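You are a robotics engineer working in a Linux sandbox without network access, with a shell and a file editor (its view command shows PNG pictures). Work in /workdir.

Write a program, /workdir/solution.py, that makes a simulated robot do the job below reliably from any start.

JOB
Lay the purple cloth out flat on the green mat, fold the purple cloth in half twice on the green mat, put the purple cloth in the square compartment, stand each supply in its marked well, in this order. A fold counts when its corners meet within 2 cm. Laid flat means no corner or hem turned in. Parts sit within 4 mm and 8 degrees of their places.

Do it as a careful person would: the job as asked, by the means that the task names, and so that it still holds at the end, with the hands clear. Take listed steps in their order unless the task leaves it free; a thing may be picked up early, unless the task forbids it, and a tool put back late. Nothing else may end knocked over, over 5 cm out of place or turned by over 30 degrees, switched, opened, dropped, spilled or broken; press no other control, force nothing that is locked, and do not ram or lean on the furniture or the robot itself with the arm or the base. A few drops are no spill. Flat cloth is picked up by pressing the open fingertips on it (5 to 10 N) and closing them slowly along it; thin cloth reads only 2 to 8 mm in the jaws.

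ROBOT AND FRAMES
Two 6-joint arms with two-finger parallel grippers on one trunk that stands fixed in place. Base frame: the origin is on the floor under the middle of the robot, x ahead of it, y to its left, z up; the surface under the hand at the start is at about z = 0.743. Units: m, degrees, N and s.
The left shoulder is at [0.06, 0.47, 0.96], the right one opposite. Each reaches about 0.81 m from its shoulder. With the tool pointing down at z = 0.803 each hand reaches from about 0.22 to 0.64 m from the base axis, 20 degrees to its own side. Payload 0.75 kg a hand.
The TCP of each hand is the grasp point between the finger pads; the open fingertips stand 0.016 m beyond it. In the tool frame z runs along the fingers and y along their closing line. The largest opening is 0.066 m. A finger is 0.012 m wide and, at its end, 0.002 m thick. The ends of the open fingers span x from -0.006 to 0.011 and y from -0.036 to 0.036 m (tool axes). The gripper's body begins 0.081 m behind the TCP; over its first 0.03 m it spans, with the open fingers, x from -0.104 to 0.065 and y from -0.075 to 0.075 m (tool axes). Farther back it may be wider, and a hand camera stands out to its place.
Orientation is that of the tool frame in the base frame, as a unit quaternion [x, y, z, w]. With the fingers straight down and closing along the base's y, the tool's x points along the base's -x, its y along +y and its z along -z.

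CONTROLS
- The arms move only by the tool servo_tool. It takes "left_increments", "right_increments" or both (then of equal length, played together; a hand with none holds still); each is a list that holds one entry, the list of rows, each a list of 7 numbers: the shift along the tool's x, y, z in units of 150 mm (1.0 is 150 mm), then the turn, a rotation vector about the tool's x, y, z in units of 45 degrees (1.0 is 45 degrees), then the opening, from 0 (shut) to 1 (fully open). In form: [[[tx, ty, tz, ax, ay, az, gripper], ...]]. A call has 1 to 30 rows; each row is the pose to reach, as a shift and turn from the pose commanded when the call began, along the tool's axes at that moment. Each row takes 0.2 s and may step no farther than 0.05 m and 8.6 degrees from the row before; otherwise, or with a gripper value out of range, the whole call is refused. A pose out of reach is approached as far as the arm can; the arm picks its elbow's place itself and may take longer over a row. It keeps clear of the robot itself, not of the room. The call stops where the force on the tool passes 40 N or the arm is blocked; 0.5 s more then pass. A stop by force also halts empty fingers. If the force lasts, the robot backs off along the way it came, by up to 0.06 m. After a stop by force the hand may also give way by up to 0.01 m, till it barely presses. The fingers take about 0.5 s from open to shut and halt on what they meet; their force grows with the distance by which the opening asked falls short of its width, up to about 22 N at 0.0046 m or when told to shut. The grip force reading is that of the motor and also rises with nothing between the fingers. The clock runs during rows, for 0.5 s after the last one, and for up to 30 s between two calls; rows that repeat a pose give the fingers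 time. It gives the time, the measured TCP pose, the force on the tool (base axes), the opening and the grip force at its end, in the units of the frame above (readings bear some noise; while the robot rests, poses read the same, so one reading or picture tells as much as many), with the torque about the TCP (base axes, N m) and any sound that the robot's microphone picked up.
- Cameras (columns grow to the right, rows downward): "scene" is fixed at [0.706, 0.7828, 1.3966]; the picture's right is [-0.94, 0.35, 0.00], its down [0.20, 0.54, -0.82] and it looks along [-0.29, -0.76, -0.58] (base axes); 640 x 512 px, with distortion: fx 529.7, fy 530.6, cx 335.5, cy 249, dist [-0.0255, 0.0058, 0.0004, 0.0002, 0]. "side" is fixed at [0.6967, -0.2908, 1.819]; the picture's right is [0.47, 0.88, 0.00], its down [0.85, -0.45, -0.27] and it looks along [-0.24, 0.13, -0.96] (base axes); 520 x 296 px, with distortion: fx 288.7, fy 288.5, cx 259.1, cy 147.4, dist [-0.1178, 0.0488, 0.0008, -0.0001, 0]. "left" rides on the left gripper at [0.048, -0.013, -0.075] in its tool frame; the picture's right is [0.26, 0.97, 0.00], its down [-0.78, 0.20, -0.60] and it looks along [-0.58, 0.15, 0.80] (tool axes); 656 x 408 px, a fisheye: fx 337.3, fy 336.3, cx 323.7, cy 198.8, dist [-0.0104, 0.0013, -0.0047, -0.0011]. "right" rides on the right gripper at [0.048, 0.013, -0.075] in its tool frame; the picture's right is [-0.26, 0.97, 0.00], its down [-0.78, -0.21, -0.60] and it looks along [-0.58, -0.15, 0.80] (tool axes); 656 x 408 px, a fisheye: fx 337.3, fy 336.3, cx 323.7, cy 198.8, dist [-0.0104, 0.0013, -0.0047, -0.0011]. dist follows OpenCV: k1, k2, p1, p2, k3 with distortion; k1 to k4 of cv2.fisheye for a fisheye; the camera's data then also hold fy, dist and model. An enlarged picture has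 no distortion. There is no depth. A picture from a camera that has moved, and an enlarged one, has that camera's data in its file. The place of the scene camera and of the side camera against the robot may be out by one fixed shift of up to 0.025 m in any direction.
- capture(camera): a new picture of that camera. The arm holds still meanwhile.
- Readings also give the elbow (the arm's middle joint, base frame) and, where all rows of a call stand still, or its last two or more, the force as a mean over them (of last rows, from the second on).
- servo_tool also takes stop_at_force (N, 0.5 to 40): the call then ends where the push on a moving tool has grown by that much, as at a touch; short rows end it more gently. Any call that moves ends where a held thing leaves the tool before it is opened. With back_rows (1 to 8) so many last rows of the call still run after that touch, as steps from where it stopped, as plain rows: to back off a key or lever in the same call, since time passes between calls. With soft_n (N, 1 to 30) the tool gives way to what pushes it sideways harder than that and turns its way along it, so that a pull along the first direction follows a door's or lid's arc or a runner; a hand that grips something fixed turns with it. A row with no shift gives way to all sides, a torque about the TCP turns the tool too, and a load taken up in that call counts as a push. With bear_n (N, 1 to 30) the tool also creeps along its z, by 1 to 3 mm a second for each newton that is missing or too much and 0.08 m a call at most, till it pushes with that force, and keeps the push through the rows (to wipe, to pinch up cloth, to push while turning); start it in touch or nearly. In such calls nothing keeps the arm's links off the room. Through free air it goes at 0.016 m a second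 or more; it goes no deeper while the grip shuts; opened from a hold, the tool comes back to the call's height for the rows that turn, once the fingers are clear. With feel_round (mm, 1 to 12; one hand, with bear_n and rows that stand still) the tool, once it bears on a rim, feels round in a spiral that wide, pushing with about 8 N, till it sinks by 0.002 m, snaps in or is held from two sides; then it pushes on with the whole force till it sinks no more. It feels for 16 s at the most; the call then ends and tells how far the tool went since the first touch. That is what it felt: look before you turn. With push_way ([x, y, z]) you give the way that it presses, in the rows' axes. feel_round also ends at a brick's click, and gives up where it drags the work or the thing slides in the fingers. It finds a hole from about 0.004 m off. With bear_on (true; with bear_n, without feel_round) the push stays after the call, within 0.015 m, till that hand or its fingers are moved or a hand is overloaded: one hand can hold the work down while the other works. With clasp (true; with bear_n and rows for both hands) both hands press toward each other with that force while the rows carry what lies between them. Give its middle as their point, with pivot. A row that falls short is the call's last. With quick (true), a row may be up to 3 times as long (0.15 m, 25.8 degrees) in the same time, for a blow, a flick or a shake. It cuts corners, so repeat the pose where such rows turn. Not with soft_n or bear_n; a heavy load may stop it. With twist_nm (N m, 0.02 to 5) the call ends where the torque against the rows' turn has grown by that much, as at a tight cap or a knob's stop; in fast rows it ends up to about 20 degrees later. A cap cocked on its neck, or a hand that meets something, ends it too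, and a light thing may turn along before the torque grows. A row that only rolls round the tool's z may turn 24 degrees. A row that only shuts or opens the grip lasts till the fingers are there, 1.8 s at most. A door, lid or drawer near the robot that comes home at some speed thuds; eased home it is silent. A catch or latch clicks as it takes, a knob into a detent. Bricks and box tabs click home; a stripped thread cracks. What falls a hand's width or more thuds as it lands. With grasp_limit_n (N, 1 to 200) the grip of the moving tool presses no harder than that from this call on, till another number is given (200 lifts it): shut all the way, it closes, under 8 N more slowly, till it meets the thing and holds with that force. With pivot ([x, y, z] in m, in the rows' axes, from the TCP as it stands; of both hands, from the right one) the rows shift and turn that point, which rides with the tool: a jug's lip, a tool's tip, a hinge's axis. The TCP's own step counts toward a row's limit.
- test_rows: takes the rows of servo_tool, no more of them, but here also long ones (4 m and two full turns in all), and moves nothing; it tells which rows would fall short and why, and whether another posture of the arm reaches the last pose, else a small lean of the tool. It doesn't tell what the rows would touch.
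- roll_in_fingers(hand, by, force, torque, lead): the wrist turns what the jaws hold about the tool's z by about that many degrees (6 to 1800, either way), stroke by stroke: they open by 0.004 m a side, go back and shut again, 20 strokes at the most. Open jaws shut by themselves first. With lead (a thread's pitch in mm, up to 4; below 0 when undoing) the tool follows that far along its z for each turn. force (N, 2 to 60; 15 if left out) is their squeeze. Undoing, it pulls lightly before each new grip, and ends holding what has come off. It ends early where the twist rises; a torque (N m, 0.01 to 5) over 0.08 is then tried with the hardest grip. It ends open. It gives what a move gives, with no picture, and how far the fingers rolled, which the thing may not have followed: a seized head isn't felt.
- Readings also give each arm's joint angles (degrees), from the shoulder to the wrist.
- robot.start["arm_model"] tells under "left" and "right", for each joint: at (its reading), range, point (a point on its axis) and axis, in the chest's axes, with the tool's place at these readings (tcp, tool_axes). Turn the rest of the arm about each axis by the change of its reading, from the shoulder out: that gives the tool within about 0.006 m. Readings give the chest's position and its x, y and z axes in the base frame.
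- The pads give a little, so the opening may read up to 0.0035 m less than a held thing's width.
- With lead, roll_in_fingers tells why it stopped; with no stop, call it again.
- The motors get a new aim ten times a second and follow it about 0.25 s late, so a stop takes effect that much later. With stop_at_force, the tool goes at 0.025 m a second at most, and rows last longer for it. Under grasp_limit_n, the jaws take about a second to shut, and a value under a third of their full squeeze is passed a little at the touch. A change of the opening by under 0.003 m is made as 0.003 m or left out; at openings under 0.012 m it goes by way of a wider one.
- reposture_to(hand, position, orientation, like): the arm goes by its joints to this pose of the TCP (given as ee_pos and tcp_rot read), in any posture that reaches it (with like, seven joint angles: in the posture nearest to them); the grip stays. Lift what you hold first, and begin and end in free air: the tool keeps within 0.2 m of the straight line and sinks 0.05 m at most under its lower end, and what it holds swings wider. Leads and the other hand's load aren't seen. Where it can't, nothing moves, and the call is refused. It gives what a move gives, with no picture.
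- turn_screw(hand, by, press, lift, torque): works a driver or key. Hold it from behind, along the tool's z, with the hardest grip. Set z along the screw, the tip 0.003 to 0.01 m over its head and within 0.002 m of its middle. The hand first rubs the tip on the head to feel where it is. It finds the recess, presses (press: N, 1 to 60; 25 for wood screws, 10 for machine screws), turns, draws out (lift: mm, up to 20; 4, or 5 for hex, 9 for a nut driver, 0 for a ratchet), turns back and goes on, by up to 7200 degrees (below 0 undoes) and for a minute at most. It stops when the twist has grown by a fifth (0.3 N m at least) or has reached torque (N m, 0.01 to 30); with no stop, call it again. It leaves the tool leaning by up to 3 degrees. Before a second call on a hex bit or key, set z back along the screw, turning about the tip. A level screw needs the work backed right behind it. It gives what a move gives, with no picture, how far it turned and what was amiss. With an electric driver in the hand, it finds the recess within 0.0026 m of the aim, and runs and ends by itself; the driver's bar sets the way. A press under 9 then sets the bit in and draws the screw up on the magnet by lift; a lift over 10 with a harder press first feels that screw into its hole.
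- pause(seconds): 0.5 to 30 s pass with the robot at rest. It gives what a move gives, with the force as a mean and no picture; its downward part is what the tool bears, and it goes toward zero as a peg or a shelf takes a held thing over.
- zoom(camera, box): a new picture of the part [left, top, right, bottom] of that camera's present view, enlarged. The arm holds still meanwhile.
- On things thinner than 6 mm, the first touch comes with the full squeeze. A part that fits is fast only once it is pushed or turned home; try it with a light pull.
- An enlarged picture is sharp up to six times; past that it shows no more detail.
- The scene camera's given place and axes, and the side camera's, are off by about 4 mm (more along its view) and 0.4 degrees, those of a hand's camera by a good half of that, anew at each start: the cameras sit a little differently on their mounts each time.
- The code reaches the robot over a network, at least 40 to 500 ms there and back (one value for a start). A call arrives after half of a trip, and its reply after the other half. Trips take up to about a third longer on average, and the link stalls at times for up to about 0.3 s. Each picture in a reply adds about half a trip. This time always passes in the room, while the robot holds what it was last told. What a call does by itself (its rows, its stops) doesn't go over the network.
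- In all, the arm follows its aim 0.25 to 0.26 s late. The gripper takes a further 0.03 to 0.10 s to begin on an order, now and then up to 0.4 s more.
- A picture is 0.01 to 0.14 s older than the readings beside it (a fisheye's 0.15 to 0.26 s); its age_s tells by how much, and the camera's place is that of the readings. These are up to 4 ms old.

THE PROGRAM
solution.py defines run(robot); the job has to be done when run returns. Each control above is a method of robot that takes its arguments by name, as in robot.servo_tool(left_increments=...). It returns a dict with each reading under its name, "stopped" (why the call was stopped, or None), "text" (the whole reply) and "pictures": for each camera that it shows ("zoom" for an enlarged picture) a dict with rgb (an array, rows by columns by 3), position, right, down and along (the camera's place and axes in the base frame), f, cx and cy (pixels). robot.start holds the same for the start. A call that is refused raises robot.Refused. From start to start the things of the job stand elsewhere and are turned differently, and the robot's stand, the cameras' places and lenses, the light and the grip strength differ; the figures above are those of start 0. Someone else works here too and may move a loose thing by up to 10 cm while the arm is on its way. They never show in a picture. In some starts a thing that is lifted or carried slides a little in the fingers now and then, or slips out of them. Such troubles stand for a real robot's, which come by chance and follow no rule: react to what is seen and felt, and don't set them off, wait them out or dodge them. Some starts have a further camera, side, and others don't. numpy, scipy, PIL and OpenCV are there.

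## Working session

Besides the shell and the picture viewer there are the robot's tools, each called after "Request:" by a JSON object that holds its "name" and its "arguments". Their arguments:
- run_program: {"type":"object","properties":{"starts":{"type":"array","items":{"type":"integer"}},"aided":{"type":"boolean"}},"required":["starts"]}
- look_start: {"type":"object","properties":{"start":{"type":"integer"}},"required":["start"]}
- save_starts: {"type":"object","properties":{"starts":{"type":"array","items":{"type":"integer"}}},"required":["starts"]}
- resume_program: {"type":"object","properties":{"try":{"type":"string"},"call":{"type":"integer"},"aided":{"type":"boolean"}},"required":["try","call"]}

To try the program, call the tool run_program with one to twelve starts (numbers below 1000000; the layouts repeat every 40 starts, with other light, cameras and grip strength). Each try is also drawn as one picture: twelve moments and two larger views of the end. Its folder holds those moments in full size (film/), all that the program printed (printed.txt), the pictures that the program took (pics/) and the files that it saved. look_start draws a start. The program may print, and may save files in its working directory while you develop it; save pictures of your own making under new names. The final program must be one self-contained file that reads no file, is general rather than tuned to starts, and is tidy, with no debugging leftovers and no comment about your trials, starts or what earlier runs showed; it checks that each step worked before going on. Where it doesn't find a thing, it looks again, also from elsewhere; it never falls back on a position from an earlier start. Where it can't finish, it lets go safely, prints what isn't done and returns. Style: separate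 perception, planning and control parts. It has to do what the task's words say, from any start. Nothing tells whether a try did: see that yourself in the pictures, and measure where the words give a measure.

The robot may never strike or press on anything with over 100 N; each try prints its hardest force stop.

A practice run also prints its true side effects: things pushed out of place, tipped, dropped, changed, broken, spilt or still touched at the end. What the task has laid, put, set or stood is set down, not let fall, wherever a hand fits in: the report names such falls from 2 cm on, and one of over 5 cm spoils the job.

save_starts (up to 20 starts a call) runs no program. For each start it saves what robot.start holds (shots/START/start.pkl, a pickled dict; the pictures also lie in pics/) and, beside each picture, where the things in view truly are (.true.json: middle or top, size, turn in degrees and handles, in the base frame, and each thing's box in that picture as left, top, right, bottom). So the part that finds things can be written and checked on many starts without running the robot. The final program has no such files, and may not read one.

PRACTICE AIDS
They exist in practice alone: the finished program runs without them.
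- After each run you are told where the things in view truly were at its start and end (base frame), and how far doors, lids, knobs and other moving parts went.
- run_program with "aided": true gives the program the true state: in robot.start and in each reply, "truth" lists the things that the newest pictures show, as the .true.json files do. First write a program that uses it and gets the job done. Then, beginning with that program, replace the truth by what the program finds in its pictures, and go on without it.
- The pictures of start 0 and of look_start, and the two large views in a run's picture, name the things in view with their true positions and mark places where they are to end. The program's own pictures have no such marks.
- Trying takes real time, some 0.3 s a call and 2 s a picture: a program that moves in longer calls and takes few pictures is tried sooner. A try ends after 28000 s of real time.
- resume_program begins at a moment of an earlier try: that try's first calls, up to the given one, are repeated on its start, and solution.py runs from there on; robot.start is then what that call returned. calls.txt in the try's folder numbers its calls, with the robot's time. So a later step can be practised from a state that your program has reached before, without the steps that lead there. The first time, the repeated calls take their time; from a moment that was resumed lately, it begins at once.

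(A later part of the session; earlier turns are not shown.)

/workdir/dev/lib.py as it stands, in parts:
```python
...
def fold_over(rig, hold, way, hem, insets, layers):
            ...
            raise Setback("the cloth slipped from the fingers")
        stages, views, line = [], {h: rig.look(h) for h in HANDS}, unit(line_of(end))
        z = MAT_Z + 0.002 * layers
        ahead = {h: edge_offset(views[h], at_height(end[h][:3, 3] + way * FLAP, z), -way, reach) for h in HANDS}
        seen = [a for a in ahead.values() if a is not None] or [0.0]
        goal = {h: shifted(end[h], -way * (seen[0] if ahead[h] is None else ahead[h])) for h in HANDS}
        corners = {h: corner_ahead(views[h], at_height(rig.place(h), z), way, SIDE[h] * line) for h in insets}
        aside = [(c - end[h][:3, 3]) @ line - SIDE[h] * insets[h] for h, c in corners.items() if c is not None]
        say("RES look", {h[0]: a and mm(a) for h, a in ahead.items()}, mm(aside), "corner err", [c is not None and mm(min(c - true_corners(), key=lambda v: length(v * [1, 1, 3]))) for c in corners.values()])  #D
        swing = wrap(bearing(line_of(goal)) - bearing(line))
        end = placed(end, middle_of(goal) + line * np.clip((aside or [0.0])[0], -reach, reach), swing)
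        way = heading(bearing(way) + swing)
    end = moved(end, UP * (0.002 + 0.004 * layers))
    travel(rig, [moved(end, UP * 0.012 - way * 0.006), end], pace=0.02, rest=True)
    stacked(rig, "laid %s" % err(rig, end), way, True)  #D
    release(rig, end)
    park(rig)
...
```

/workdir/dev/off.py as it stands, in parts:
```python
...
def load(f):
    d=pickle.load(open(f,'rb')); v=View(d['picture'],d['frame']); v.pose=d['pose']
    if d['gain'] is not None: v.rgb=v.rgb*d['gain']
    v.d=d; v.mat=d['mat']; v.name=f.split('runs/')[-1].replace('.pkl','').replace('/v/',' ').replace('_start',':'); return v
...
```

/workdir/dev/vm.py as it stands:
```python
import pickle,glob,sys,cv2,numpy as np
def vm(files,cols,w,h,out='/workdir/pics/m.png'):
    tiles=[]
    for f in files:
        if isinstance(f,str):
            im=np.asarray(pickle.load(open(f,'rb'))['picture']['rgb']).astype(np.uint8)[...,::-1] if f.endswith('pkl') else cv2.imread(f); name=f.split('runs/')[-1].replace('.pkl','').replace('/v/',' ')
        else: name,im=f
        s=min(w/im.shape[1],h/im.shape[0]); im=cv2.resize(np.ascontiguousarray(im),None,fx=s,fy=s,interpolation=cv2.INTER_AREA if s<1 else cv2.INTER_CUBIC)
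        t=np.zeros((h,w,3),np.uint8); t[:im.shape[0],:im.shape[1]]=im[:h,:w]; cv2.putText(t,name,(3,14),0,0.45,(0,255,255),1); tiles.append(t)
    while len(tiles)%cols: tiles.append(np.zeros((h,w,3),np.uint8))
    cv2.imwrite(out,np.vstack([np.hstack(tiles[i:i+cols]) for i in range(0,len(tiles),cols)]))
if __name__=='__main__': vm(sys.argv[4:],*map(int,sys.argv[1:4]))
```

```bash
cd /workdir/dev; cat res.sh lg.sh; cat off.py; ./res.sh 029 'slid |dragged|boxed' 130
```

```text
#!/bin/bash
# res.sh RUN REGEX [width]
for d in $(ls -d /workdir/runs/$1_start* | sort -V); do grep -E "$2" $d/log.txt | sed -E "s/^\[#([0-9]+) [^]]*\] (RES )?/${d##*start}:\1 /; s/, /,/g; s/ +/ /g"; done | cut -c1-${3:-170}
#!/bin/bash
# lg.sh RUN START FROM TO
awk -v a=$3 -v b=$4 '{n=substr($1,3)+0} n>=a && n<=b' /workdir/runs/$1_start$2*/log.txt 2>/dev/null >/dev/null
awk -v a=$3 -v b=$4 '{n=substr($1,3)+0} n>=a && n<=b' $(ls -d /workdir/runs/$1_start$2 /workdir/runs/$1_start$2_* 2>/dev/null | head -1)/log.txt | sed -E 's/ r[0-9]+\]/]/; s/\(the readings are from after the stop\)//; s/; the commanded pose is now the measured one//; s/the force on the tool passed its limit at/F/; s/REPLY servo_tool//; s/corners\(mm, mat\)//' | cut -c1-${5:-170}
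"""Offline helpers."""
import pickle,glob,sys,cv2,numpy as np
from lib import *
from vm import vm
np.set_printoptions(suppress=True,precision=4,linewidth=200)
def load(f):
    d=pickle.load(open(f,'rb')); v=View(d['picture'],d['frame']); v.pose=d['pose']
    if d['gain'] is not None: v.rgb=v.rgb*d['gain']
    v.d=d; v.mat=d['mat']; v.name=f.split('runs/')[-1].replace('.pkl','').replace('/v/',' ').replace('_start',':'); return v
def tru(v,p): return np.array(p)-np.array(v.d['truth']['green mat']['top'])+v.mat
def corners(v): return tru(v,v.d['truth']['purple cloth']['own_corners'])
def bgr(im): return np.ascontiguousarray(np.clip(im,0,255).astype(np.uint8)[...,::-1])
def above(v,g,z=MAT_Z): return bgr(v.from_above(v.rgb,at_height(g.xy,z)))
def files(p): return sorted(glob.glob('/workdir/runs/'+p))
0:321 slid [-11.1 -5.2 5.7] [7,4,3]
0:323 slid 33 [[9,3,2],[14,-4,3],[-19,-4,3],[-4,6,7]]
0:339 dragged 32 [[-2,7,14],[9,-2,10],[-15,-10,30],[8,5,12]]
0:352 boxed 31 [[-2,6,10],[7,-2,9],[-11,-10,32],[5,4,10]]
2:415 slid [ 2.5 6.9 10.7] [-8,9,3]
2:417 slid 29 [[7,8,3],[10,8,6],[-14,-8,1],[-5,-10,6]]
2:434 dragged 19 [[-2,5,11],[4,5,18],[-10,-4,8],[7,-4,10]]
2:447 boxed 18 [[-1,4,7],[5,4,15],[-10,-4,8],[7,-4,9]]
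4:484 slid [-8.4 -4.4 5.6] [-1,8,3]
4:486 slid 23 [[4,1,1],[10,3,8],[-11,-2,1],[-3,-3,15]]
4:504 dragged 21 [[-4,0,3],[5,0,11],[-9,-2,6],[8,3,18]]
4:518 boxed 21 [[-4,0,3],[5,1,11],[-8,-2,6],[8,3,18]]
5:463 slid [ 4.1 7. 10.6] [-1,6,4]
5:465 slid 170 [[-22,46,2],[-17,24,3],[56,-104,3],[-16,34,12]]
5:481 dragged 164 [[-25,42,15],[-20,22,14],[50,-103,5],[-3,37,14]]
5:493 boxed 163 [[-26,42,12],[-23,23,11],[49,-103,5],[-1,39,13]]
8:288 slid [-9.3 -4.6 4.5] [-13,3,4]
8:290 slid 16 [[2,-6,1],[9,2,1],[-6,4,5],[-3,-1,7]]
8:307 dragged 21 [[-8,-6,3],[0,1,6],[-3,2,10],[11,1,7]]
8:321 boxed 24 [[-9,-5,3],[-1,2,6],[-4,2,10],[13,3,7]]
9:390 slid [-4.9 -2.7 5.9] [-1,-1,4]
9:392 slid 16 [[6,-2,1],[5,-3,2],[-8,4,1],[-3,1,7]]
9:409 dragged 23 [[-5,-5,25],[-3,-6,25],[-5,1,27],[12,9,17]]
9:421 boxed 36 [[-7,-6,23],[-5,-7,23],[-8,-1,25],[21,13,10]]
15:420 slid [6.4 8.8 6.2] [4,5,3]
15:422 slid 110 [[29,48,1],[29,41,4],[-37,-40,8],[-21,-49,5]]
15:439 dragged 65 [[8,27,3],[15,27,5],[-22,-19,11],[-1,-36,11]]
15:452 boxed 63 [[9,26,3],[15,26,4],[-23,-18,9],[-2,-34,10]]
```

```bash
cd /workdir/dev; ./res.sh 029 'entered|seated' 120 | cut -c1-135
```

```text
0:384 entered pin tube 0.0 depth 4 tilt 0 0.97 true 4 1 [-6. -2. 14.] {'r': [1.4,-0.2,7.2]} [-1,0,-0.0]
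0:388 seated pin tube True ([0,0,-1],1,1.0) true [-1,0,0] 0
0:419 entered glue pot 0.0 depth 1 tilt 1 0.9 true 0 2 [-6. -1. 17.] {'r': [3.2,0.2,7.3]} [0,0,0.0]
0:427 entered glue pot 0.0 depth 0 tilt 1 0.92 true 0 2 [-1. -0. 3.] {'r': [5.0,-0.3,7.2]} [0,0,0.0]
0:435 entered glue pot 0.0 depth 1 tilt 1 0.94 true 0 1 [-1. 0. 4.] {'r': [3.7,-0.6,6.6]} [1,0,0.0]
0:443 entered glue pot 0.0 depth 0 tilt 1 0.87 true 0 1 [-3. 2. 12.] {'r': [3.1,-0.4,7.0]} [0,0,0.0]
0:482 entered ribbon roll 0.0 depth 6 tilt 3 0.87 true 6 2 [-2. -1. 0.] {'r': [1.0,0.4,1.7]} [0,0,-0.0]
0:486 seated ribbon roll True ([1,-1,2],1,0.97) true [0,0,0] 0
0:513 entered thread bobbin 0.0 depth 3 tilt 1 0.89 true 1 1 [-2. -0. 10.] {'r': [1.5,0.7,5.1]} [0,0,-0.0]
0:521 entered thread bobbin 0.0 depth 3 tilt 1 0.92 true 0 2 [-1. -0. 6.] {'r': [3.4,1.4,5.6]} [0,0,-0.0]
0:529 entered thread bobbin 0.0 depth 2 tilt 1 0.94 true 0 3 [2. 0. 3.] {'r': [3.5,0.5,5.8]} [0,0,-0.0]
0:537 entered thread bobbin 0.0 depth 3 tilt 1 0.95 true 0 2 [-1. -1. 5.] {'r': [4.6,1.7,5.7]} [0,0,-0.0]
0:576 entered foam ball 0.0 depth 4 tilt 1 0.69 true 4 0 [-1. -0. 0.] {'r': [2.3,0.7,3.6]} [0,1,0.0]
0:580 seated foam ball True ([-1,-1,-1],0,1.0) true [-1,-1,0] 0
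2:484 entered thread bobbin 0.0 depth 0 tilt 2 0.78 true 0 1 [-6. -2. 12.] {'r': [2.4,1.1,3.3]} [-2,1,-0.0]
2:491 entered thread bobbin 0.0 depth 11 tilt 2 0.85 true 10 2 [-1. -1. 1.] {'r': [0.2,0.8,-0.4]} [-2,1,-0.0]
2:495 seated thread bobbin False ([2,2,-1],1,0.34) true [0,1,0] 0
2:528 entered glue pot 0.0 depth 7 tilt 2 0.92 true 6 3 [-2. 0. 2.] {'r': [0.7,0.1,1.3]} [-3,1,-0.0]
2:532 seated glue pot True ([1,-1,-1],1,0.98) true [-1,0,0] 0
2:558 entered pin tube 0.0 depth 0 tilt 2 0.94 true 0 0 [-4. -1. 20.] {'r': [3.0,-0.3,5.9]} [-2,1,-0.0]
2:566 entered pin tube 0.0 depth 4 tilt 1 0.94 true 5 4 [-3. -0. 2.] {'r': [0.7,0.7,2.7]} [-2,1,-0.0]
2:570 seated pin tube True ([-1,-1,1],0,1.0) true [-2,0,0] 0
2:597 entered ribbon roll 0.0 depth 4 tilt 2 0.88 true 3 8 [-3. 2. 4.] {'r': [1.2,1.4,2.2]} [-2,1,-0.0]
2:605 entered ribbon roll 0.0 depth 7 tilt 3 0.9 true 7 7 [-3. 0. 1.] {'r': [1.2,1.9,0.8]} [-2,1,-0.0]
2:609 seated ribbon roll True ([0,-2,2],1,0.98) true [-1,-1,0] 0
2:637 entered foam ball 0.0 depth 6 tilt 0 0.68 true 5 1 [0. 0. 0.] {'r': [2.3,1.7,3.0]} [-2,1,-0.0]
2:641 seated foam ball True ([1,-1,0],0,1.0) true [0,-1,0] 0
4:548 entered glue pot 18.0 depth 9 tilt 1 0.91 true 10 2 [ 2. 0. -2.] {'r': [-0.2,0.3,-1.4]} [1,-1,0.0]
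4:552 seated glue pot True ([0,0,0],1,0.92) true [0,0,0] 0
4:579 entered pin tube 18.0 depth 7 tilt 1 0.91 true 7 2 [ 2. 1. -2.] {'r': [0.4,-0.4,0.1]} [1,0,0.0]
4:583 seated pin tube True ([0,0,1],0,1.0) true [-1,0,0] 0
4:608 entered thread bobbin 18.0 depth 9 tilt 3 0.85 true 7 6 [-1. 3. -1.] {'r': [0.2,2.0,-0.6]} [0,0,0.0]
4:612 seated thread bobbin False ([1,1,-4],0,0.92) true [-1,-1,0] 0
4:647 entered foam ball 18.0 depth 5 tilt 0 0.73 true 5 23 [ 0. -0. 0.] {'r': [1.5,0.6,2.6]} [0,0,0.0]
4:651 seated foam ball True ([1,1,0],0,1.0) true [0,1,0] 26
4:678 entered ribbon roll 18.0 depth 9 tilt 4 0.97 true 9 8 [-0. 2. -1.] {'r': [-1.2,1.0,-1.9]} [1,0,0.0]
4:682 seated ribbon roll True ([0,-2,3],1,0.98) true [0,-2,0] 0
5:526 entered glue pot 18.0 depth 9 tilt 1 0.9 true 10 2 [ 2. 1. -3.] {'r': [-0.6,0.5,-1.5]} [-1,0,-0.0]
5:530 seated glue pot True ([0,0,-1],1,0.93) true [0,-1,0] 0
5:561 entered ribbon roll 18.0 depth 6 tilt 9 0.93 true 5 14 [-2. 2. 3.] {'r': [0.1,2.1,0.7]} [-2,1,-0.0]
5:565 seated ribbon roll False ([2,-4,3],2,1.0) true [0,-2,0] 0
5:601 entered pin tube 18.0 depth 9 tilt 0 1.0 true 9 0 [ 1. -0. -3.] {'r': [-1.4,-0.4,-0.8]} [0,-1,-0.0]
5:605 seated pin tube True ([0,0,2],0,1.0) true [0,-1,0] 0
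5:632 entered thread bobbin 18.0 depth 12 tilt 1 0.85 true 11 4 [ 2. 1. -2.] {'r': [-1.2,0.1,-2.0]} [-1,0,-0.0]
5:636 seated thread bobbin True ([1,0,-1],0,0.88) true [0,-2,0] 0
8:357 entered ribbon roll 0.0 depth 3 tilt 3 0.98 true 2 8 [-5. 1. 6.] {'r': [1.4,1.4,3.2]} [-1,1,-0.0]
8:365 entered ribbon roll 0.0 depth 5 tilt 8 0.97 true 4 13 [-4. 3. 6.] {'r': [1.0,2.9,2.8]} [-1,0,-0.0]
8:369 seated ribbon roll False ([0,2,4],0,0.35) true [-1,2,8] 22
8:405 entered thread bobbin 0.0 depth 2 tilt 3 0.91 true 0 2 [-4. 0. 11.] {'r': [2.2,1.1,5.2]} [-1,0,-0.0]
8:413 entered thread bobbin 0.0 depth 1 tilt 2 0.92 true 0 3 [ 0. -1. 5.] {'r': [5.4,1.4,6.5]} [-1,0,-0.0]
8:421 entered thread bobbin 0.0 depth 2 tilt 2 0.92 true 0 1 [-3. -1. 8.] {'r': [2.5,1.4,5.9]} [-1,0,-0.0]
8:429 entered thread bobbin 0.0 depth 1 tilt 1 0.89 true 0 1 [-5. -1. 9.] {'r': [2.8,1.4,6.7]} [-1,0,-0.0]
8:469 entered foam ball 0.0 depth 7 tilt 0 0.84 true 8 26 [-1. -0. 1.] {'r': [1.8,0.5,1.3]} [-1,0,-0.0]
8:473 seated foam ball True ([1,0,0],0,1.0) true [-1,0,0] 26
8:499 entered pin tube 0.0 depth 10 tilt 1 1.0 true 10 1 [0. 0. 0.] {'r': [-0.8,-0.6,-0.9]} [-1,0,-0.0]
8:503 seated pin tube True ([0,0,2],0,1.0) true [-1,0,0] 0
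9:452 entered glue pot 0.0 depth 4 tilt 1 0.88 true 3 5 [-7. -1. 16.] {'r': [-0.6,-0.6,3.0]} [-1,0,-0.0]
9:456 seated glue pot True ([2,0,0],2,0.93) true [1,0,0] 0
9:484 entered ribbon roll 0.0 depth 6 tilt 10 0.92 true 4 17 [-3. 5. 7.] {'r': [0.7,2.9,1.7]} [-1,0,-0.0]
9:488 seated ribbon roll False ([1,3,7],1,0.74) true [-1,2,9] 28
9:526 entered thread bobbin 0.0 depth -2 tilt 6 0.67 true 1 3 [-2. -1. 8.] {'r': [0.8,1.3,2.1]} [-1,0,-0.0]
9:534 entered thread bobbin 0.0 depth 8 tilt 0 0.58 true 9 4 [ 0. -1. 0.] {'r': [0.2,0.8,-0.1]} [-1,0,-0.0]
9:538 seated thread bobbin True ([1,-1,0],0,0.72) true [-1,-2,0] 0
9:565 entered foam ball 0.0 depth 8 tilt 0 0.54 true 8 1 [1. 1. 0.] {'r': [0.5,1.0,-0.1]} [-2,-1,-0.0]
9:569 seated foam ball True ([-2,0,0],0,1.0) true [-4,-1,0] 0
9:596 entered pin tube 0.0 depth 9 tilt 0 1.0 true 9 1 [-3. -1. -1.] {'r': [-0.2,-1.0,0.1]} [-1,-1,-0.0]
9:600 seated pin tube True ([0,0,2],0,1.0) true [0,-1,0] 0
15:483 entered thread bobbin 18.0 depth -1 tilt 8 0.65 true 5 8 [-2. 2. -1.] {'r': [0.3,3.3,1.2]} [0,1,0.0]
15:491 entered thread bobbin 18.0 depth 3 tilt 0 0.93 true 1 4 [-5. -3. 11.] {'r': [1.1,1.4,4.3]} [0,1,0.0]
15:499 entered thread bobbin 18.0 depth 3 tilt 5 0.95 true 1 3 [-1. -0. 10.] {'r': [1.9,1.2,5.3]} [0,-1,0.0]
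15:507 entered thread bobbin 18.0 depth 2 tilt 4 0.93 true 0 2 [ 1. -2. 14.] {'r': [4.0,1.5,5.8]} [0,-1,0.0]
15:541 entered foam ball 18.0 depth 7 tilt 0 0.67 true 7 1 [-0. 0. 1.] {'r': [1.1,1.6,0.9]} [0,0,0.0]
15:545 seated foam ball True ([0,0,0],0,1.0) true [-2,0,0] 0
15:573 entered glue pot 18.0 depth 11 tilt 2 0.92 true 11 2 [ 2. 0. -3.] {'r': [-0.8,0.2,-3.0]} [1,-2,0.0]
15:577 seated glue pot True ([0,0,0],1,0.95) true [0,-1,0] 0
15:604 entered ribbon roll 18.0 depth 9 tilt 2 0.98 true 8 6 [ 1. 1. -1.] {'r': [-0.9,0.5,-0.6]} [1,-1,0.0]
15:608 seated ribbon roll True ([0,-3,2],1,0.95) true [0,-2,0] 0
15:634 entered pin tube 18.0 depth 12 tilt 1 1.0 true 12 2 [ 4. 1. -0.] {'r': [0.2,0.5,-2.5]} [2,-1,0.0]
15:638 seated pin tube True ([0,-1,3],0,1.0) true [0,0,0] 0
```

```bash
cd /workdir/dev; ls old; ls /workdir/runs | sed 's/_.*//' | uniq -c | tr '\n' ' '; ./res.sh 029 "nipped.*\[\[|swept|released" 150 | sed "s/nipped //; s/'//g" | head -80
```

```text
a1.py
a10.py
a11.py
a12.py
a2.py
a3.py
a4.py
a5.py
a6.py
a7.py
a8.py
a9.py
base.py
cal.pkl
common.py
common2.py
common3.py
common4.py
e1.py
e10.py
e11.py
e12.py
e13.py
e14.py
e15.py
e16.py
e17.py
e18.py
e19.py
e2.py
e20.py
e3.py
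e4.py
e5.py
e6.py
e7.py
e8.py
e9.py
e_cal.py
seq.py
src_0730
src_ctx3
src_run029
t1.py
t2.py
t3.py
t4.py
t5.py
      1 002       4 003       8 005       8 006       1 007      12 008      12 010       1 011       1 012      12 013      12 014      12 015       1 016       1 017       1 018       1 019       1 020       1 021      12 022       1 023       1 024       1 025       1 026       8 027       4 028      12 029 0:257 released [[-8,-4,12,4],[-2,-2,7,1]]
0:266 swept [[-9,-3,11,4],[-4,-2,5,1]]
0:281 [(l,2.5,25,38),(r,1.8,21,0,[[14,0,8],[11,1,13]])]
0:295 released 32 [[-7,-4,3],[-13,3,4],[20,3,4],[0,-2,10]]
0:312 swept 33 [[-9,-2,2],[-14,4,3],[19,3,3],[4,-5,7]]
1:246 released [[0,-6,3,1],[-4,-14,13,1]]
1:255 swept [[0,-6,3,1],[-5,-13,11,1]]
1:269 [(l,2.0,25,35),(r,2.2,21,0,[[12,-1,0],[19,-10,-30]])]
1:287 [(l,2.5,25,35),(r,2.7,21,0,[[16,-2,10],[5,-1,26]])]
1:299 released 194 [[-59,-38,0],[-44,-29,0],[61,7,146],[42,60,110]]
1:315 swept 179 [[-52,-41,0],[-35,-34,0],[43,14,142],[44,61,111]]
2:334 released [[0,-8,7,2],[3,0,10,8]]
2:343 swept [[1,-6,7,2],[3,1,10,8]]
2:357 [(l,1.6,22,35),(r,1.6,21,0,[[15,0,11],[8,-28,-33]])]
2:377 [(l,2.4,25,34),(r,2.4,21,0,[[6,0,11],[18,1,13]])]
2:389 released 29 [[-7,-8,3],[-11,-9,6],[13,7,1],[5,10,6]]
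2:404 swept 29 [[-7,-8,3],[-11,-8,6],[13,8,1],[5,8,6]]
4:220 released [[-6,-1,12,1],[-3,-10,3,1]]
4:229 swept [[-4,-1,5,1],[-4,-8,3,1]]
4:244 [(l,1.9,22,32),(r,1.6,21,0,[[18,-1,1],[16,-11,-27]])]
4:263 [(l,1.9,27,34),(r,1.7,21,0,[[18,-1,13],[19,-19,-30]])]
4:281 [(l,2.2,27,34),(r,1.7,21,0,[[18,0,16],[18,-15,-31]])]
4:381 released [[-13,-10,17,1],[-2,-5,7,1]]
4:390 swept [[-4,-9,17,1],[-2,-4,7,1]]
4:405 [(l,1.8,22,32),(r,1.8,21,0,[[13,1,14],[15,-22,-39]])]
4:424 [(l,2.5,25,35),(r,1.9,21,0,[[16,0,11],[10,-28,-30]])]
4:443 [(l,2.3,25,33),(r,2.4,21,0,[[13,-1,10],[14,1,14]])]
4:457 released 34 [[8,-6,1],[0,-5,12],[3,4,31],[-11,6,27]]
4:474 swept 22 [[-4,0,1],[-10,-3,8],[11,1,1],[3,2,15]]
5:196 released [[20,-11,4,1],[-7,15,2,7]]
5:205 swept [[20,-8,2,1],[-13,13,2,4]]
5:219 [(l,0.0,27,38),(r,1.9,21,0,[[8,-2,0],[23,-20,-25]])]
5:238 [(l,2.2,27,38),(r,1.9,21,0,[[7,-1,0],[21,-29,-37]])]
5:257 [(l,2.6,27,38),(r,1.9,21,0,[[5,-2,1],[17,-22,-30]])]
5:401 released [[-21,-5,3,1],[-13,3,7,1]]
5:410 swept [[-23,-4,3,2],[-15,-2,11,1]]
5:424 [(l,2.6,25,43),(r,1.6,21,0,[[8,-1,1],[-12,1,16]])]
5:436 released 170 [[20,-47,2],[16,-23,3],[-54,106,3],[18,-36,12]]
5:452 swept 170 [[20,-47,2],[16,-24,3],[-53,107,3],[17,-36,12]]
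6:231 released [[2,-8,4,1],[0,-2,3,1]]
6:239 swept [[1,-5,3,1],[0,-2,3,1]]
6:255 [(l,0.0,21,29),(r,2.1,21,0,[[16,-1,10],[19,-19,-40]])]
6:276 [(l,0.0,22,33),(r,1.9,21,0,[[11,0,12],[17,-17,-36]])]
6:295 [(l,2.5,25,35),(r,1.9,21,0,[[5,0,13],[11,-27,-32]])]
6:313 [(l,2.5,25,31),(r,1.9,21,0,[[13,0,12],[17,-21,-32]])]
6:332 [(l,2.3,22,30),(r,2.3,21,0,[[16,-1,12],[15,-26,-35]])]
6:419 released [[0,-3,4,2],[2,-1,9,5]]
6:428 swept [[-1,-2,3,1],[2,-3,5,3]]
6:443 [(l,1.3,22,27),(r,2.5,21,0,[[14,0,1],[17,-20,-30]])]
6:465 [(l,2.3,25,30),(r,1.9,21,0,[[8,-1,14],[13,-22,-40]])]
6:487 [(l,2.5,25,32),(r,1.9,21,0,[[6,0,11],[11,-29,-38]])]
6:507 [(l,2.3,27,40),(r,1.9,21,0,[[11,0,12],[11,-21,-28]])]
6:525 [(l,8.2,27,36),(r,1.9,21,0,[[14,0,11],[13,-16,-29]])]
8:189 released [[9,-7,7,1],[2,-4,3,1]]
8:198 swept [[9,-7,8,1],[2,-4,2,1]]
8:212 [(l,2.1,25,37),(r,1.8,21,0,[[18,0,-1],[10,-25,-35]])]
8:231 [(l,2.6,22,41),(r,1.8,21,0,[[19,-2,13],[4,-33,-34]])]
8:251 [(l,2.3,25,39),(r,2.9,21,0,[[4,-1,11],[20,0,13]])]
8:263 released 16 [[-1,5,1],[-8,-2,1],[6,-4,8],[3,1,8]]
8:278 swept 16 [[-2,5,1],[-8,-2,1],[7,-4,5],[3,1,6]]
9:322 released [[1,1,9,1],[-6,9,24,4]]
9:331 swept [[0,1,8,1],[-3,8,21,5]]
9:349 [(l,2.2,27,38),(r,2.6,21,0,[[4,-1,3],[17,2,17]])]
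9:363 released 60 [[5,-2,1],[6,-1,5],[18,-9,1],[-29,12,31]]
9:380 swept 16 [[-6,2,1],[-4,4,3],[8,-6,1],[3,-1,7]]
10:153 released [[10,-9,11,1],[-5,-6,1,1]]
10:162 swept [[24,-13,1,1],[-5,-8,1,1]]
10:392 released [[13,-10,13,1],[-10,2,25,7]]
10:401 swept [[22,-14,6,1],[-3,-6,2,2]]
13:135 released [[-6,-6,13,1],[1,12,3,1]]
13:144 swept [[-4,-5,8,1],[-1,8,3,1]]
13:458 released [[-2,1,11,1],[-10,4,24,3]]
13:465 swept [[-1,2,6,1],[-3,-1,9,3]]
15:339 released [[-6,-2,4,1],[1,1,10,1]]
15:348 swept [[-6,-2,4,1],[0,1,10,1]]
15:363 [(l,0.0,22,31),(r,2.3,21,0,[[8,-1,1],[15,1,13]])]
15:383 [(l,2.7,25,34),(r,2.3,21,0,[[17,0,12],[20,-2,13]])]
15:395 released 111 [[-14,-54,1],[-16,-48,4],[22,47,11],[9,55,4]]
15:410 swept 112 [[-19,-54,1],[-21,-47,4],[28,47,9],[13,54,4]]
```

```bash
cd /workdir/runs; for d in 016* 017* 018* 019* 020* 021* 022_start0 023* 024* 025* 026* 027_start0 028_start1 029_start2; do echo $d $(stat -c %y $d/log.txt | cut -c12-19) $(tail -1 $d/log.txt); done 2>&1; cd ../dev; python3 -c "
import pickle
L=pickle.load(open('/workdir/runs/029_start2/log.pkl','rb'))
for n,name,kw,r in L:
    if n in (405,406,447,448):
        for t in r.get('truth',[]):
            if 'cloth' in t['name']: print(n,t)
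" | head -2; head -c 2500 old/e16.py; echo ......; head -c 2500 old/e17.py
```

```text
016_start9 06:44:00 [#65 262s r594] END
017_start9 07:01:04 [#37 200s r739] END
018_start9 07:07:16 [#81 234s r243] END
019_start9 07:13:58 [#87 248s r324] END
020_start9 07:16:30 [#3 33s r55] END
021_start9 07:22:18 [#55 252s r313] END
022_start0 07:54:03 [#328 526s r1495] END
023_start9 08:16:39 [#180 412s r888] END
024_start9 08:30:20 [#194 418s r744] END
025_start9 08:36:44 [#67 269s r226] END
026_start9 08:43:23 [#81 259s r286] END
027_start0 08:56:47 [#232 374s r584] END
stat: cannot statx '028_start1/log.txt': No such file or directory
tail: cannot open '028_start1/log.txt' for reading: No such file or directory
028_start1
029_start2 10:02:13 [#670 944s r2328] END
405 {'name': 'purple cloth', 'centre': [0.379, -0.062, 0.748], 'corners': [[0.48, -0.005, 0.744], [0.327, 0.046, 0.757], [0.268, -0.104, 0.755], [0.424, -0.169, 0.745]], 'top_z': 0.763, 'own_corners': [[0.48, -0.005, 0.744], [0.487, -0.033, 0.749], [0.488, -0.029, 0.746], [0.477, -0.012, 0.749]], 'lies_open': 0.27}
406 {'name': 'purple cloth', 'centre': [0.379, -0.062, 0.748], 'corners': [[0.48, -0.005, 0.744], [0.327, 0.046, 0.757], [0.268, -0.104, 0.755], [0.424, -0.169, 0.745]], 'top_z': 0.763, 'own_corners': [[0.48, -0.005, 0.744], [0.487, -0.033, 0.749], [0.488, -0.029, 0.746], [0.477, -0.012, 0.749]], 'lies_open': 0.27}
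def roll_for(nip, w, r): return -np.cross(nip.way, UP) * r / max(w, 0.01)
def stand(nips, w, r, up=0.0): return {h: pose(n.tips[:3, 3] + n.way * (n.bite - w / 2) + UP * up, turn(roll_for(n, w, r)) @ n.tips[:3, :3]) for h, n in nips.items()}
def course(rig, nips, c):
    (w0, r0) = c[0]
    rig.work_fingers({h: [np.append(n.way * (w0 - w) / 2 + UP * (r - r0) / 2, roll_for(n, w, r) - roll_for(n, w0, r0)) for w, r in c[1:]] for h, n in nips.items()}, [w for w, r in c[1:]])
def state(rig, nips, tag):
    for h in nips: between(rig, h, tag + h[0])
    cs = true_corners()
    say("RES", tag, [(h[0], round(rig.gap(h) * 1000, 1), mm(rig.place(h)[2] - MAT_Z), round(rig.force(h)[2]), mm((cs[length(cs - rig.place(h)).argsort()[:2]] - at_height(rig.place(h), MAT_Z)) @ np.array([np.cross(n.way, UP), n.way, UP]).T)) for h, n in nips.items()])
def corner_nips(rig, bite, inset, skew=0):
    cs = true_corners(); cs = cs[(-cs[:, 1]).argsort()]; line = unit(at_height(cs[:2].mean(0) - cs[2:].mean(0), 0)); out = np.cross(line, UP); nips = {}
    for h, c in zip(HANDS, (cs[:2], cs[2:])):
        way = -SIDE[h] * line; p = way * (c @ way).mean() + out * ((c @ out).min() - inset); way = heading(bearing(way) - SIDE[h] * skew)
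        nips[h] = Nip(rig.arms[h].within_reach(pose(at_height(p, MAT_Z), tool_axes(bearing(way) + 90 * SIDE[h])), bearing(way) + 90 * SIDE[h]), way, bite, 2)
    return nips
def smooth(rig, tag):
    nips = corner_nips(rig, 0.045, 0.0, 45); hold = stand(nips, 0.003, 0)
    travel(rig, [moved({h: rig.tips(h) for h in hold}, UP * 0.035)]); travel(rig, [moved(hold, UP * 0.04), moved(hold, UP * 0.012)], opening=0.003, rest=True); touch(rig, hold, 7.0)
    course(rig, nips, [(0.003, 0)] + [(w, min(w / 20, 0.001)) for w in np.linspace(0.013, 0.06, 7)])
    travel(rig, [moved(stand(nips, 0.06, 0), UP * 0.03)], pace=0.015); state(rig, nips, tag)
def trial(rig, kind):
    nips = corner_nips(rig, 0.021, 0.017); force = 26.0 if kind == "hard" else 9.0; w0, r0 = 0.031, -0.0014; hold = stand(nips, w0, r0)
    travel(rig, [moved(hold, UP * 0.03), moved(hold, UP * 0.012)], opening=w0, rest=True); touch(rig, hold, force)
    flat = lambda a, b, n: [(w, r0) for w in np.linspace(a, b, n)]
    if kind == "arc": course(rig, nips, flat(w0, 0.0185, 4) + [(0.0185, -0.0005), (0.015, 0.001), (0.015, 0.002), (0.0115, 0.003), (0.0115, 0.0035), (0.008, 0.0035)])
    if kind == "hard": course(rig, nips, flat(w0, 0.008, 7))
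    if kind == "fast": course(rig, nips, flat(w0, 0.008, 2))
    ......
def roll_for(nip, w, r): return -np.cross(nip.way, UP) * r / max(w, 0.01)
def stand(nips, w, r, up=0.0): return {h: pose(n.tips[:3, 3] + n.way * (n.bite - w / 2) + UP * up, turn(roll_for(n, w, r)) @ n.tips[:3, :3]) for h, n in nips.items()}
def course(rig, nips, c):
    (w0, r0) = c[0]
    rig.work_fingers({h: [np.append(n.way * (w0 - w) / 2 + UP * (r - r0) / 2, roll_for(n, w, r) - roll_for(n, w0, r0)) for w, r in c[1:]] for h, n in nips.items()}, [w for w, r in c[1:]])
def state(rig, nips, tag):
    for h in nips: between(rig, h, tag + h[0])
    cs = true_corners()
    say("RES", tag, [(h[0], round(rig.gap(h) * 1000, 1), mm(rig.place(h)[2] - MAT_Z), round(rig.force(h)[2]), mm((cs[length(cs - rig.place(h)).argsort()[:2]] - at_height(rig.place(h), MAT_Z)) @ np.array([np.cross(n.way, UP), n.way, UP]).T)) for h, n in nips.items()])
def corner_nips(rig, bite, inset, skew=0):
    cs = true_corners(); cs = cs[(-cs[:, 1]).argsort()]; line = unit(at_height(cs[:2].mean(0) - cs[2:].mean(0), 0)); out = np.cross(line, UP); nips = {}
    for h, c in zip(HANDS, (cs[:2], cs[2:])):
        way = -SIDE[h] * line; p = way * (c @ way).mean() + out * ((c @ out).min() - inset); way = heading(bearing(way) - SIDE[h] * skew)
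        nips[h] = Nip(rig.arms[h].within_reach(pose(at_height(p, MAT_Z), tool_axes(bearing(way) + 90 * SIDE[h])), bearing(way) + 90 * SIDE[h]), way, bite, 2)
    return nips
def smooth(rig, tag):
    nips = corner_nips(rig, 0.045, 0.0, 45); hold = stand(nips, 0.003, 0)
    travel(rig, [moved({h: rig.tips(h) for h in hold}, UP * 0.035)]); travel(rig, [moved(hold, UP * 0.04), moved(hold, UP * 0.012)], opening=0.003, rest=True); touch(rig, hold, 7.0)
    course(rig, nips, [(0.003, 0)] + [(w, min(w / 20, 0.001)) for w in np.linspace(0.013, 0.06, 7)])
    travel(rig, [moved(stand(nips, 0.06, 0), UP * 0.03)], pace=0.015); state(rig, nips, tag)

def finish(rig, nips, force, kind):
    rig.work_fingers({h: [np.append(n.way * 0.003 + rig.give(h, UP * force * e), np.zeros(3)) for e in (0.3, 0.5, 0.7, 1.0)] for h, n in nips.items()}, [0.008, 0.0, 0.0, 0.0])
    hold = closed(nips); travel(rig, [moved(hold, UP * 0.03)], opening=0.0, pace=0.014); state(rig, nips, kind + "_lift")
    travel(rig, [{h: shifted(t, UP * 0.005 - nips[h].way * 0.008) for h, t in hold.items()}], pace=0.02); rig.grip(list(nips), [0.014] * 2); travel(rig, [moved(hold, UP * 0.05)])
def along(nips, d): return {h: n._replace(tips=shifted(n.tips, -SIDE[h] * np.cross(n.way, UP) * -d)) for h, n in nips.i
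```

```bash
cd /workdir/dev/old; grep -n -E "FINGER_STEP|r0|step" e13.py e14.py e15.py e17.py e18.py e19.py e20.py common2.py common3.py common4.py src_0730/75* | cut -c1-230 | head -40; cd ..; for r in 016 017 018 019 021; do ./res.sh $r "_lift|nipped" 140 | sed "s/'//g" | head -14; done
```

```text
e15.py:18:            q = shape.quadrangle(); FINGER_STEP[2] = rng.choice([0.0, 0.0006, 0.0012, 0.0018]); force = rng.choice([7.0, 15.0]); nips = {}
e15.py:24:            for h in hold: say("RES trial", h, spot, "step", FINGER_STEP[2], "F", force, "bite", mm(nips[h].bite), "gap", rig.gap(h), "behind", left_behind(between(rig, h, "T%s%d_%d_%d" % (h[0], FINGER_STEP[2] * 1e4, for
e15.py:27:    for step, force in ((0.001, 12.0), (0.0016, 9.0), (0.0004, 12.0), (0.0012, 16.0), (0.001, 7.0)):
e15.py:28:        FINGER_STEP[2] = step; nips = second_nips(rig, shape)
e15.py:31:        say("RES second", step, force, "z", mm(z), "behind", [left_behind(between(rig, h, "S%s%d" % (h[0], z * 1000)), hold[h][:3, 3], nips[h].way) for h in HANDS])
e17.py:4:    (w0, r0) = c[0]
e17.py:5:    rig.work_fingers({h: [np.append(n.way * (w0 - w) / 2 + UP * (r - r0) / 2, roll_for(n, w, r) - roll_for(n, w0, r0)) for w, r in c[1:]] for h, n in nips.items()}, [w for w, r in c[1:]])
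e17.py:28:    w0, r0 = 0.036, -0.0014; hold = stand(nips, w0, r0); ins = lambda z: {h: shifted(t, UP * z + nips[h].way * 0.006) for h, t in hold.items()}
e17.py:30:    course(rig, nips, [(w, r0) for w in np.linspace(w0, 0.008, 8)])
e18.py:4:    (w0, r0) = c[0]
e18.py:5:    rig.work_fingers({h: [np.append(n.way * (w0 - w) / 2 + UP * (r - r0) / 2, roll_for(n, w, r) - roll_for(n, w0, r0)) for w, r in c[1:]] for h, n in nips.items()}, [w for w, r in c[1:]])
e18.py:30:def filmed(rig, r0, force, tag):
e18.py:31:    nips = corner_nips(rig, 0.020, 0.013); w0 = 0.031; hold = stand(nips, w0, r0)
e18.py:34:        if w < last: course(rig, nips, [(last, r0), (w, r0)]); last = w
common2.py:12:    steps = [reachable(rig.arms, moved(hold, way * ahead * a + UP * rise * b)) for a, b in ((0, 0), (0.05, 0), (0.25, 0.1), (0.6, 0.4), (1, 1))]
common2.py:13:    rig.follow({h: [s[h] for s in steps] for h in hold}, [opening] * 4 + [opening + 0.012])
common4.py:59:def nip2(rig, hems, ways, yaws, bites, steps, name, force=8.0, margin=0.007, film=1, layers=2, tilts=None):
common4.py:60:    opening = max(bites.values()) + margin; angle = lambda h, w: math.asin(steps[h] / max(w, 0.010))
common4.py:61:    def poses(): return {h: rolled(oriented(rig.arms[h], hems[h] + ways[h] * (bites[h] - opening / 2) + UP * steps[h] / 2, yaws[h], (tilts or {}).get(h, 0)), ways[h], math.degrees(angle(h, opening))) for h in hems}
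src_0730/75_cloth_moves.py:115:    rig.follow({h: [step[h] for step in holds] for h in hold}, np.array([0.0, 0.4, 0.6, 0.8, 1.0]) * opening)
```

```bash
cd /workdir/dev; ./res.sh 016 "trial|second" 120 | head -12; ./res.sh 017 "trial|second" 120 | head -12;  ./res.sh 018 "RES" 170 | sed "s/'//g" | tail -8; tail -12 old/e18.py | cut -c1-250; for r in 019 021; do ./res.sh $r "RES" 170 | sed "s/'//g" | head -24; done; grep -n "nip2(" old/e1[0-4].py | cut -c1-260
```

```text
9:16 nip 13_17 [0.009,0.008] [[[-14,3,0]],[[-11,-3,2]]]
9:17 lifted [0.0,0.0013]
9:35 nip 10_13 [0.0,0.0] [[[-75,9,-15]],[[-80,0,-10]]]
9:36 lifted [0.0,0.0]
9:53 nip 20_10 [0.0019,0.0] [[[-130,19,-4]],[[-134,7,-2]]]
9:54 lifted [0.0019,0.0]
9:72 nip 17_20 [0.0,0.0] [[[129,4,-2]],[[128,-15,-3]]]
9:73 lifted [0.0,0.0]
def filmed(rig, r0, force, tag):
    nips = corner_nips(rig, 0.020, 0.013); w0 = 0.031; hold = stand(nips, w0, r0)
    travel(rig, [moved(hold, UP * 0.03), moved(hold, UP * 0.012)], opening=w0, rest=True); touch(rig, hold, force); last = w0
    for w in (0.031, 0.0245, 0.021, 0.0175, 0.014, 0.0105, 0.007):
        if w < last: course(rig, nips, [(last, r0), (w, r0)]); last = w
        for h in nips: zoomed(rig, h, "z%s_%d" % (tag, w * 1000))
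        cs = true_corners()
        say("RES", tag, [(h[0], round(rig.gap(h) * 1000, 1), "in", round(((rig.place(h) - n.tips[:3, 3]) @ n.way + rig.gap(h) / 2) * 1000, 1), "z", round((rig.place(h)[2] - MAT_Z) * 1000, 1), "F", round(rig.force(h)[2]), mm((cs[sorted(length(cs - rig
    finish(rig, nips, force, tag)
def experiment(robot):
    rig, mat = resume(); rig.look("left"); rig.look("scene")
    filmed(rig, 0.0, 10.0, "A"); smooth(rig, "smooth"); filmed(rig, 0.0007, 10.0, "B")
9:0 RESUME /workdir/runs/018_start9/log.pkl
9:15 nip F1 [0.0019,0.0016] [[[0,15,12]],[[0,-6,9]]]
9:16 top L [-173,1,149] R [-189,1,142] lying [[113,170,1],[47,-150,2]] [0.0019,0.0016]
9:17 near L [-38,3,61] R [-40,-12,53] lying [[113,170,1],[48,-151,2]] [0.0019,0.0016]
9:18 laid L [-8,4,25] R [-16,-13,21] lying [[113,170,1],[55,-153,1]] [0.0019,0.0016]
9:19 wiped L [1,3,14] R [-9,-3,3] lying [[113,170,1],[55,-153,1]] [0.024,0.024]
9:24 free L [0,2,11] R [-9,-3,3] lying [[113,171,1],[55,-153,1]] [0.024,0.024]
9:42 nip 19_19 [0.0022,0.0019] [[[23,-2,3],[19,-12,13]],[[9,-2,14],[16,-23,-27]]]
9:61 nip 22_17 [0.0026,0.0016] [[[76,-12,6],[76,2,-25]],[[69,-22,5],[71,-40,-39]]]
9:81 nip 19_22 [0.0026,0.0019] [[[147,-15,-19],[150,-16,-26]],[[129,-48,-23],[136,-52,-31]]]
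9:0 RESUME /workdir/runs/019_start9/log.pkl
9:14 half [([10,2],9.0,[1.0,1.0],0.0077),([17,1],-12.0,[1.0,3.0],0.007)]
9:20 nip 1.6_2.0 [0.0022,0.0019] [[[-20,-4,16],[-26,2,17]],[[11,-1,14],[20,-10,-8]]]
9:29 half [([14,1],12.6,[-2.0,13.0],0.009),([16,1],-8.7,[-1.0,10.0],0.0099)]
9:35 nip 2.2_1.5 [0.0026,0.0019] [[[-99,-24,-15],[-101,-22,-29]],[[74,-18,-32],[96,-16,-37]]]
9:47 half [([16,1],12.5,[-1.0,3.0],0.0083),([17,1],-16.8,[0.0,1.0],0.0074)]
9:53 nip 2.2_2.8 [0.0019,0.0019] [[[-36,4,12],[-43,-16,-29]],[[10,0,20],[33,-16,-36]]]
old/e14.py:7:        lay_back(rig, nip2(rig, hems, ways, {h: bearing(d[h]) for h in HANDS}, bites, {"left": sl / 1000, "right": sr / 1000}, "%s_%s" % (sl, sr), film=2), ways)
```

```bash
cd /workdir/dev; ./res.sh 029 "RES look|RES laid|released|RES fold[12]" 110 | sed "s/'//g; s/corner err/ce/" | grep -E "^(0|2|4|5|8|9|15):"
```

```text
0:248 look {l: -13,r: -21} [9,13] ce [[0,0,-1],[-1,0,0]]
0:251 look {l: -2,r: -2} [0,5] ce [[1,0,-1],[0,1,1]]
0:253 laid {l [[-19,-9,16,7],[-2,2,20,1]]
0:257 released [[-8,-4,12,4],[-2,-2,7,1]]
0:268 fold1 [341,168,338,168]
0:284 look {l: None,r: -21} [-5] ce [[-1,0,0]]
0:287 look {l: -2,r: 0} [0] ce [[-1,0,0]]
0:289 laid {l 31 [[9,-5,1],[4,2,3],[-7,2,27],[-6,0,21]]
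0:295 released 32 [[-7,-4,3],[-13,3,4],[20,3,4],[0,-2,10]]
0:314 fold2 [174,173,182,167]
2:325 look {l: -2,r: -21} [21,28] ce [[0,0,0],[9,1,-14]]
2:328 look {l: 2,r: 2} [0] ce [[0,0,1],False]
2:330 laid {l [[-19,-18,24,3],[-5,0,23,12]]
2:334 released [[0,-8,7,2],[3,0,10,8]]
2:345 fold1 [338,169,339,167]
2:380 look {l: -24,r: -13} [-8] ce [[1,-4,1]]
2:383 look {l: -8,r: -1} [0] ce [[0,0,1]]
2:385 laid {l 27 [[9,0,3],[4,-1,8],[-6,-5,25],[-7,7,22]]
2:389 released 29 [[-7,-8,3],[-11,-9,6],[13,7,1],[5,10,6]]
2:406 fold2 [166,168,176,180]
4:211 look {l: -16,r: -20} [9,16] ce [[0,1,-1],[-3,0,1]]
4:214 look {l: 1,r: 1} [0,10] ce [[1,1,0],[0,2,1]]
4:216 laid {l [[-18,-14,22,1],[-9,-6,22,1]]
4:220 released [[-6,-1,12,1],[-3,-10,3,1]]
4:231 fold1 [336,167,336,166]
4:372 look {l: -9,r: -22} [14,18] ce [[-1,1,1],[-1,1,-3]]
4:375 look {l: -1,r: 2} [1,5] ce [[0,1,1],[1,3,-3]]
4:377 laid {l [[-20,-9,3,2],[-9,-3,19,1]]
4:381 released [[-13,-10,17,1],[-2,-5,7,1]]
4:392 fold1 [336,167,337,167]
4:446 look {l: None,r: -12} [10] ce [[-2,-1,3]]
4:449 look {l: 0,r: 0} [0] ce [[-2,0,3]]
4:451 laid {l 30 [[12,-3,1],[7,-4,8],[-9,3,22],[-10,4,18]]
4:457 released 34 [[8,-6,1],[0,-5,12],[3,4,31],[-11,6,27]]
4:476 fold2 [170,170,172,163]
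5:185 look {l: -2,r: -10} [5,6] ce [[-1,1,1],[4,1,-7]]
5:188 look {l: 0,r: 1} [-1,0] ce [[1,0,1],[2,1,-6]]
5:190 laid {l [[-19,-2,17,1],[-7,14,2,8]]
5:196 released [[20,-11,4,1],[-7,15,2,7]]
5:207 fold1 [338,166,336,161]
5:392 look {l: -8,r: -26} [14,25] ce [[0,1,0],[9,4,0]]
5:395 look {l: -5,r: -3} [-2,9] ce [[-1,0,1],[8,3,0]]
5:397 laid {l [[-35,-5,20,2],[-12,4,5,1]]
5:401 released [[-21,-5,3,1],[-13,3,7,1]]
5:412 fold1 [341,180,334,181]
5:427 look {l: -27,r: -21} [-15] ce [[-1,1,2]]
5:430 look {l: 3,r: 0} [0] ce [[0,1,2]]
5:432 laid {l 169 [[22,-47,2],[18,-23,3],[-51,105,3],[11,-35,8]]
5:436 released 170 [[20,-47,2],[16,-23,3],[-54,106,3],[18,-36,12]]
5:454 fold2 [168,186,163,178]
8:180 look {l: -4,r: -18} [12,16] ce [[0,0,1],[3,1,-5]]
8:183 look {l: 1,r: 0} [0,4] ce [[-1,1,1],[2,2,-5]]
8:185 laid {l [[-18,-14,23,1],[-1,0,22,4]]
8:189 released [[9,-7,7,1],[2,-4,3,1]]
8:200 fold1 [341,166,339,169]
8:254 look {l: -30,r: -17} [-26] ce [[7,-6,3]]
8:257 look {l: -4,r: 3} [-4] ce [[1,0,-3]]
8:259 laid {l 27 [[8,4,1],[3,-3,3],[-3,-7,23],[-8,6,22]]
8:263 released 16 [[-1,5,1],[-8,-2,1],[6,-4,8],[3,1,8]]
8:280 fold2 [171,172,169,170]
9:311 look {l: -7,r: -2} [-7] ce [[0,0,1],False]
9:314 look {l: -1,r: 0} [0,-1] ce [[0,0,1],[0,1,-1]]
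9:316 laid {l [[-7,-1,21,1],[-34,9,24,4]]
9:322 released [[1,1,9,1],[-6,9,24,4]]
9:333 fold1 [340,165,338,168]
9:352 look {l: None,r: -14} [-16] ce [[2,2,3]]
9:355 look {l: None,r: 2} [0] ce [[2,1,3]]
9:357 laid {l 33 [[5,-2,1],[7,-2,8],[-5,-6,32],[-6,10,22]]
9:363 released 60 [[5,-2,1],[6,-1,5],[18,-9,1],[-29,12,31]]
9:382 fold2 [173,169,172,173]
15:330 look {l: -15,r: -26} [10,8] ce [[-1,0,1],[-1,1,1]]
15:333 look {l: 1,r: 1} [0,-2] ce [[0,0,1],[0,1,1]]
15:335 laid {l [[-18,-4,17,1],[-5,2,21,1]]
15:339 released [[-6,-2,4,1],[1,1,10,1]]
15:350 fold1 [340,167,337,170]
15:386 look {l: -35,r: -20} [-27] ce [[3,-1,0]]
15:389 look {l: -14,r: 3} [-4] ce [[2,0,0]]
15:391 laid {l 31 [[11,-1,1],[10,5,4],[-10,-1,23],[-11,-2,23]]
15:395 released 111 [[-14,-54,1],[-16,-48,4],[22,47,11],[9,55,4]]
15:412 fold2 [187,249,187,249]
```

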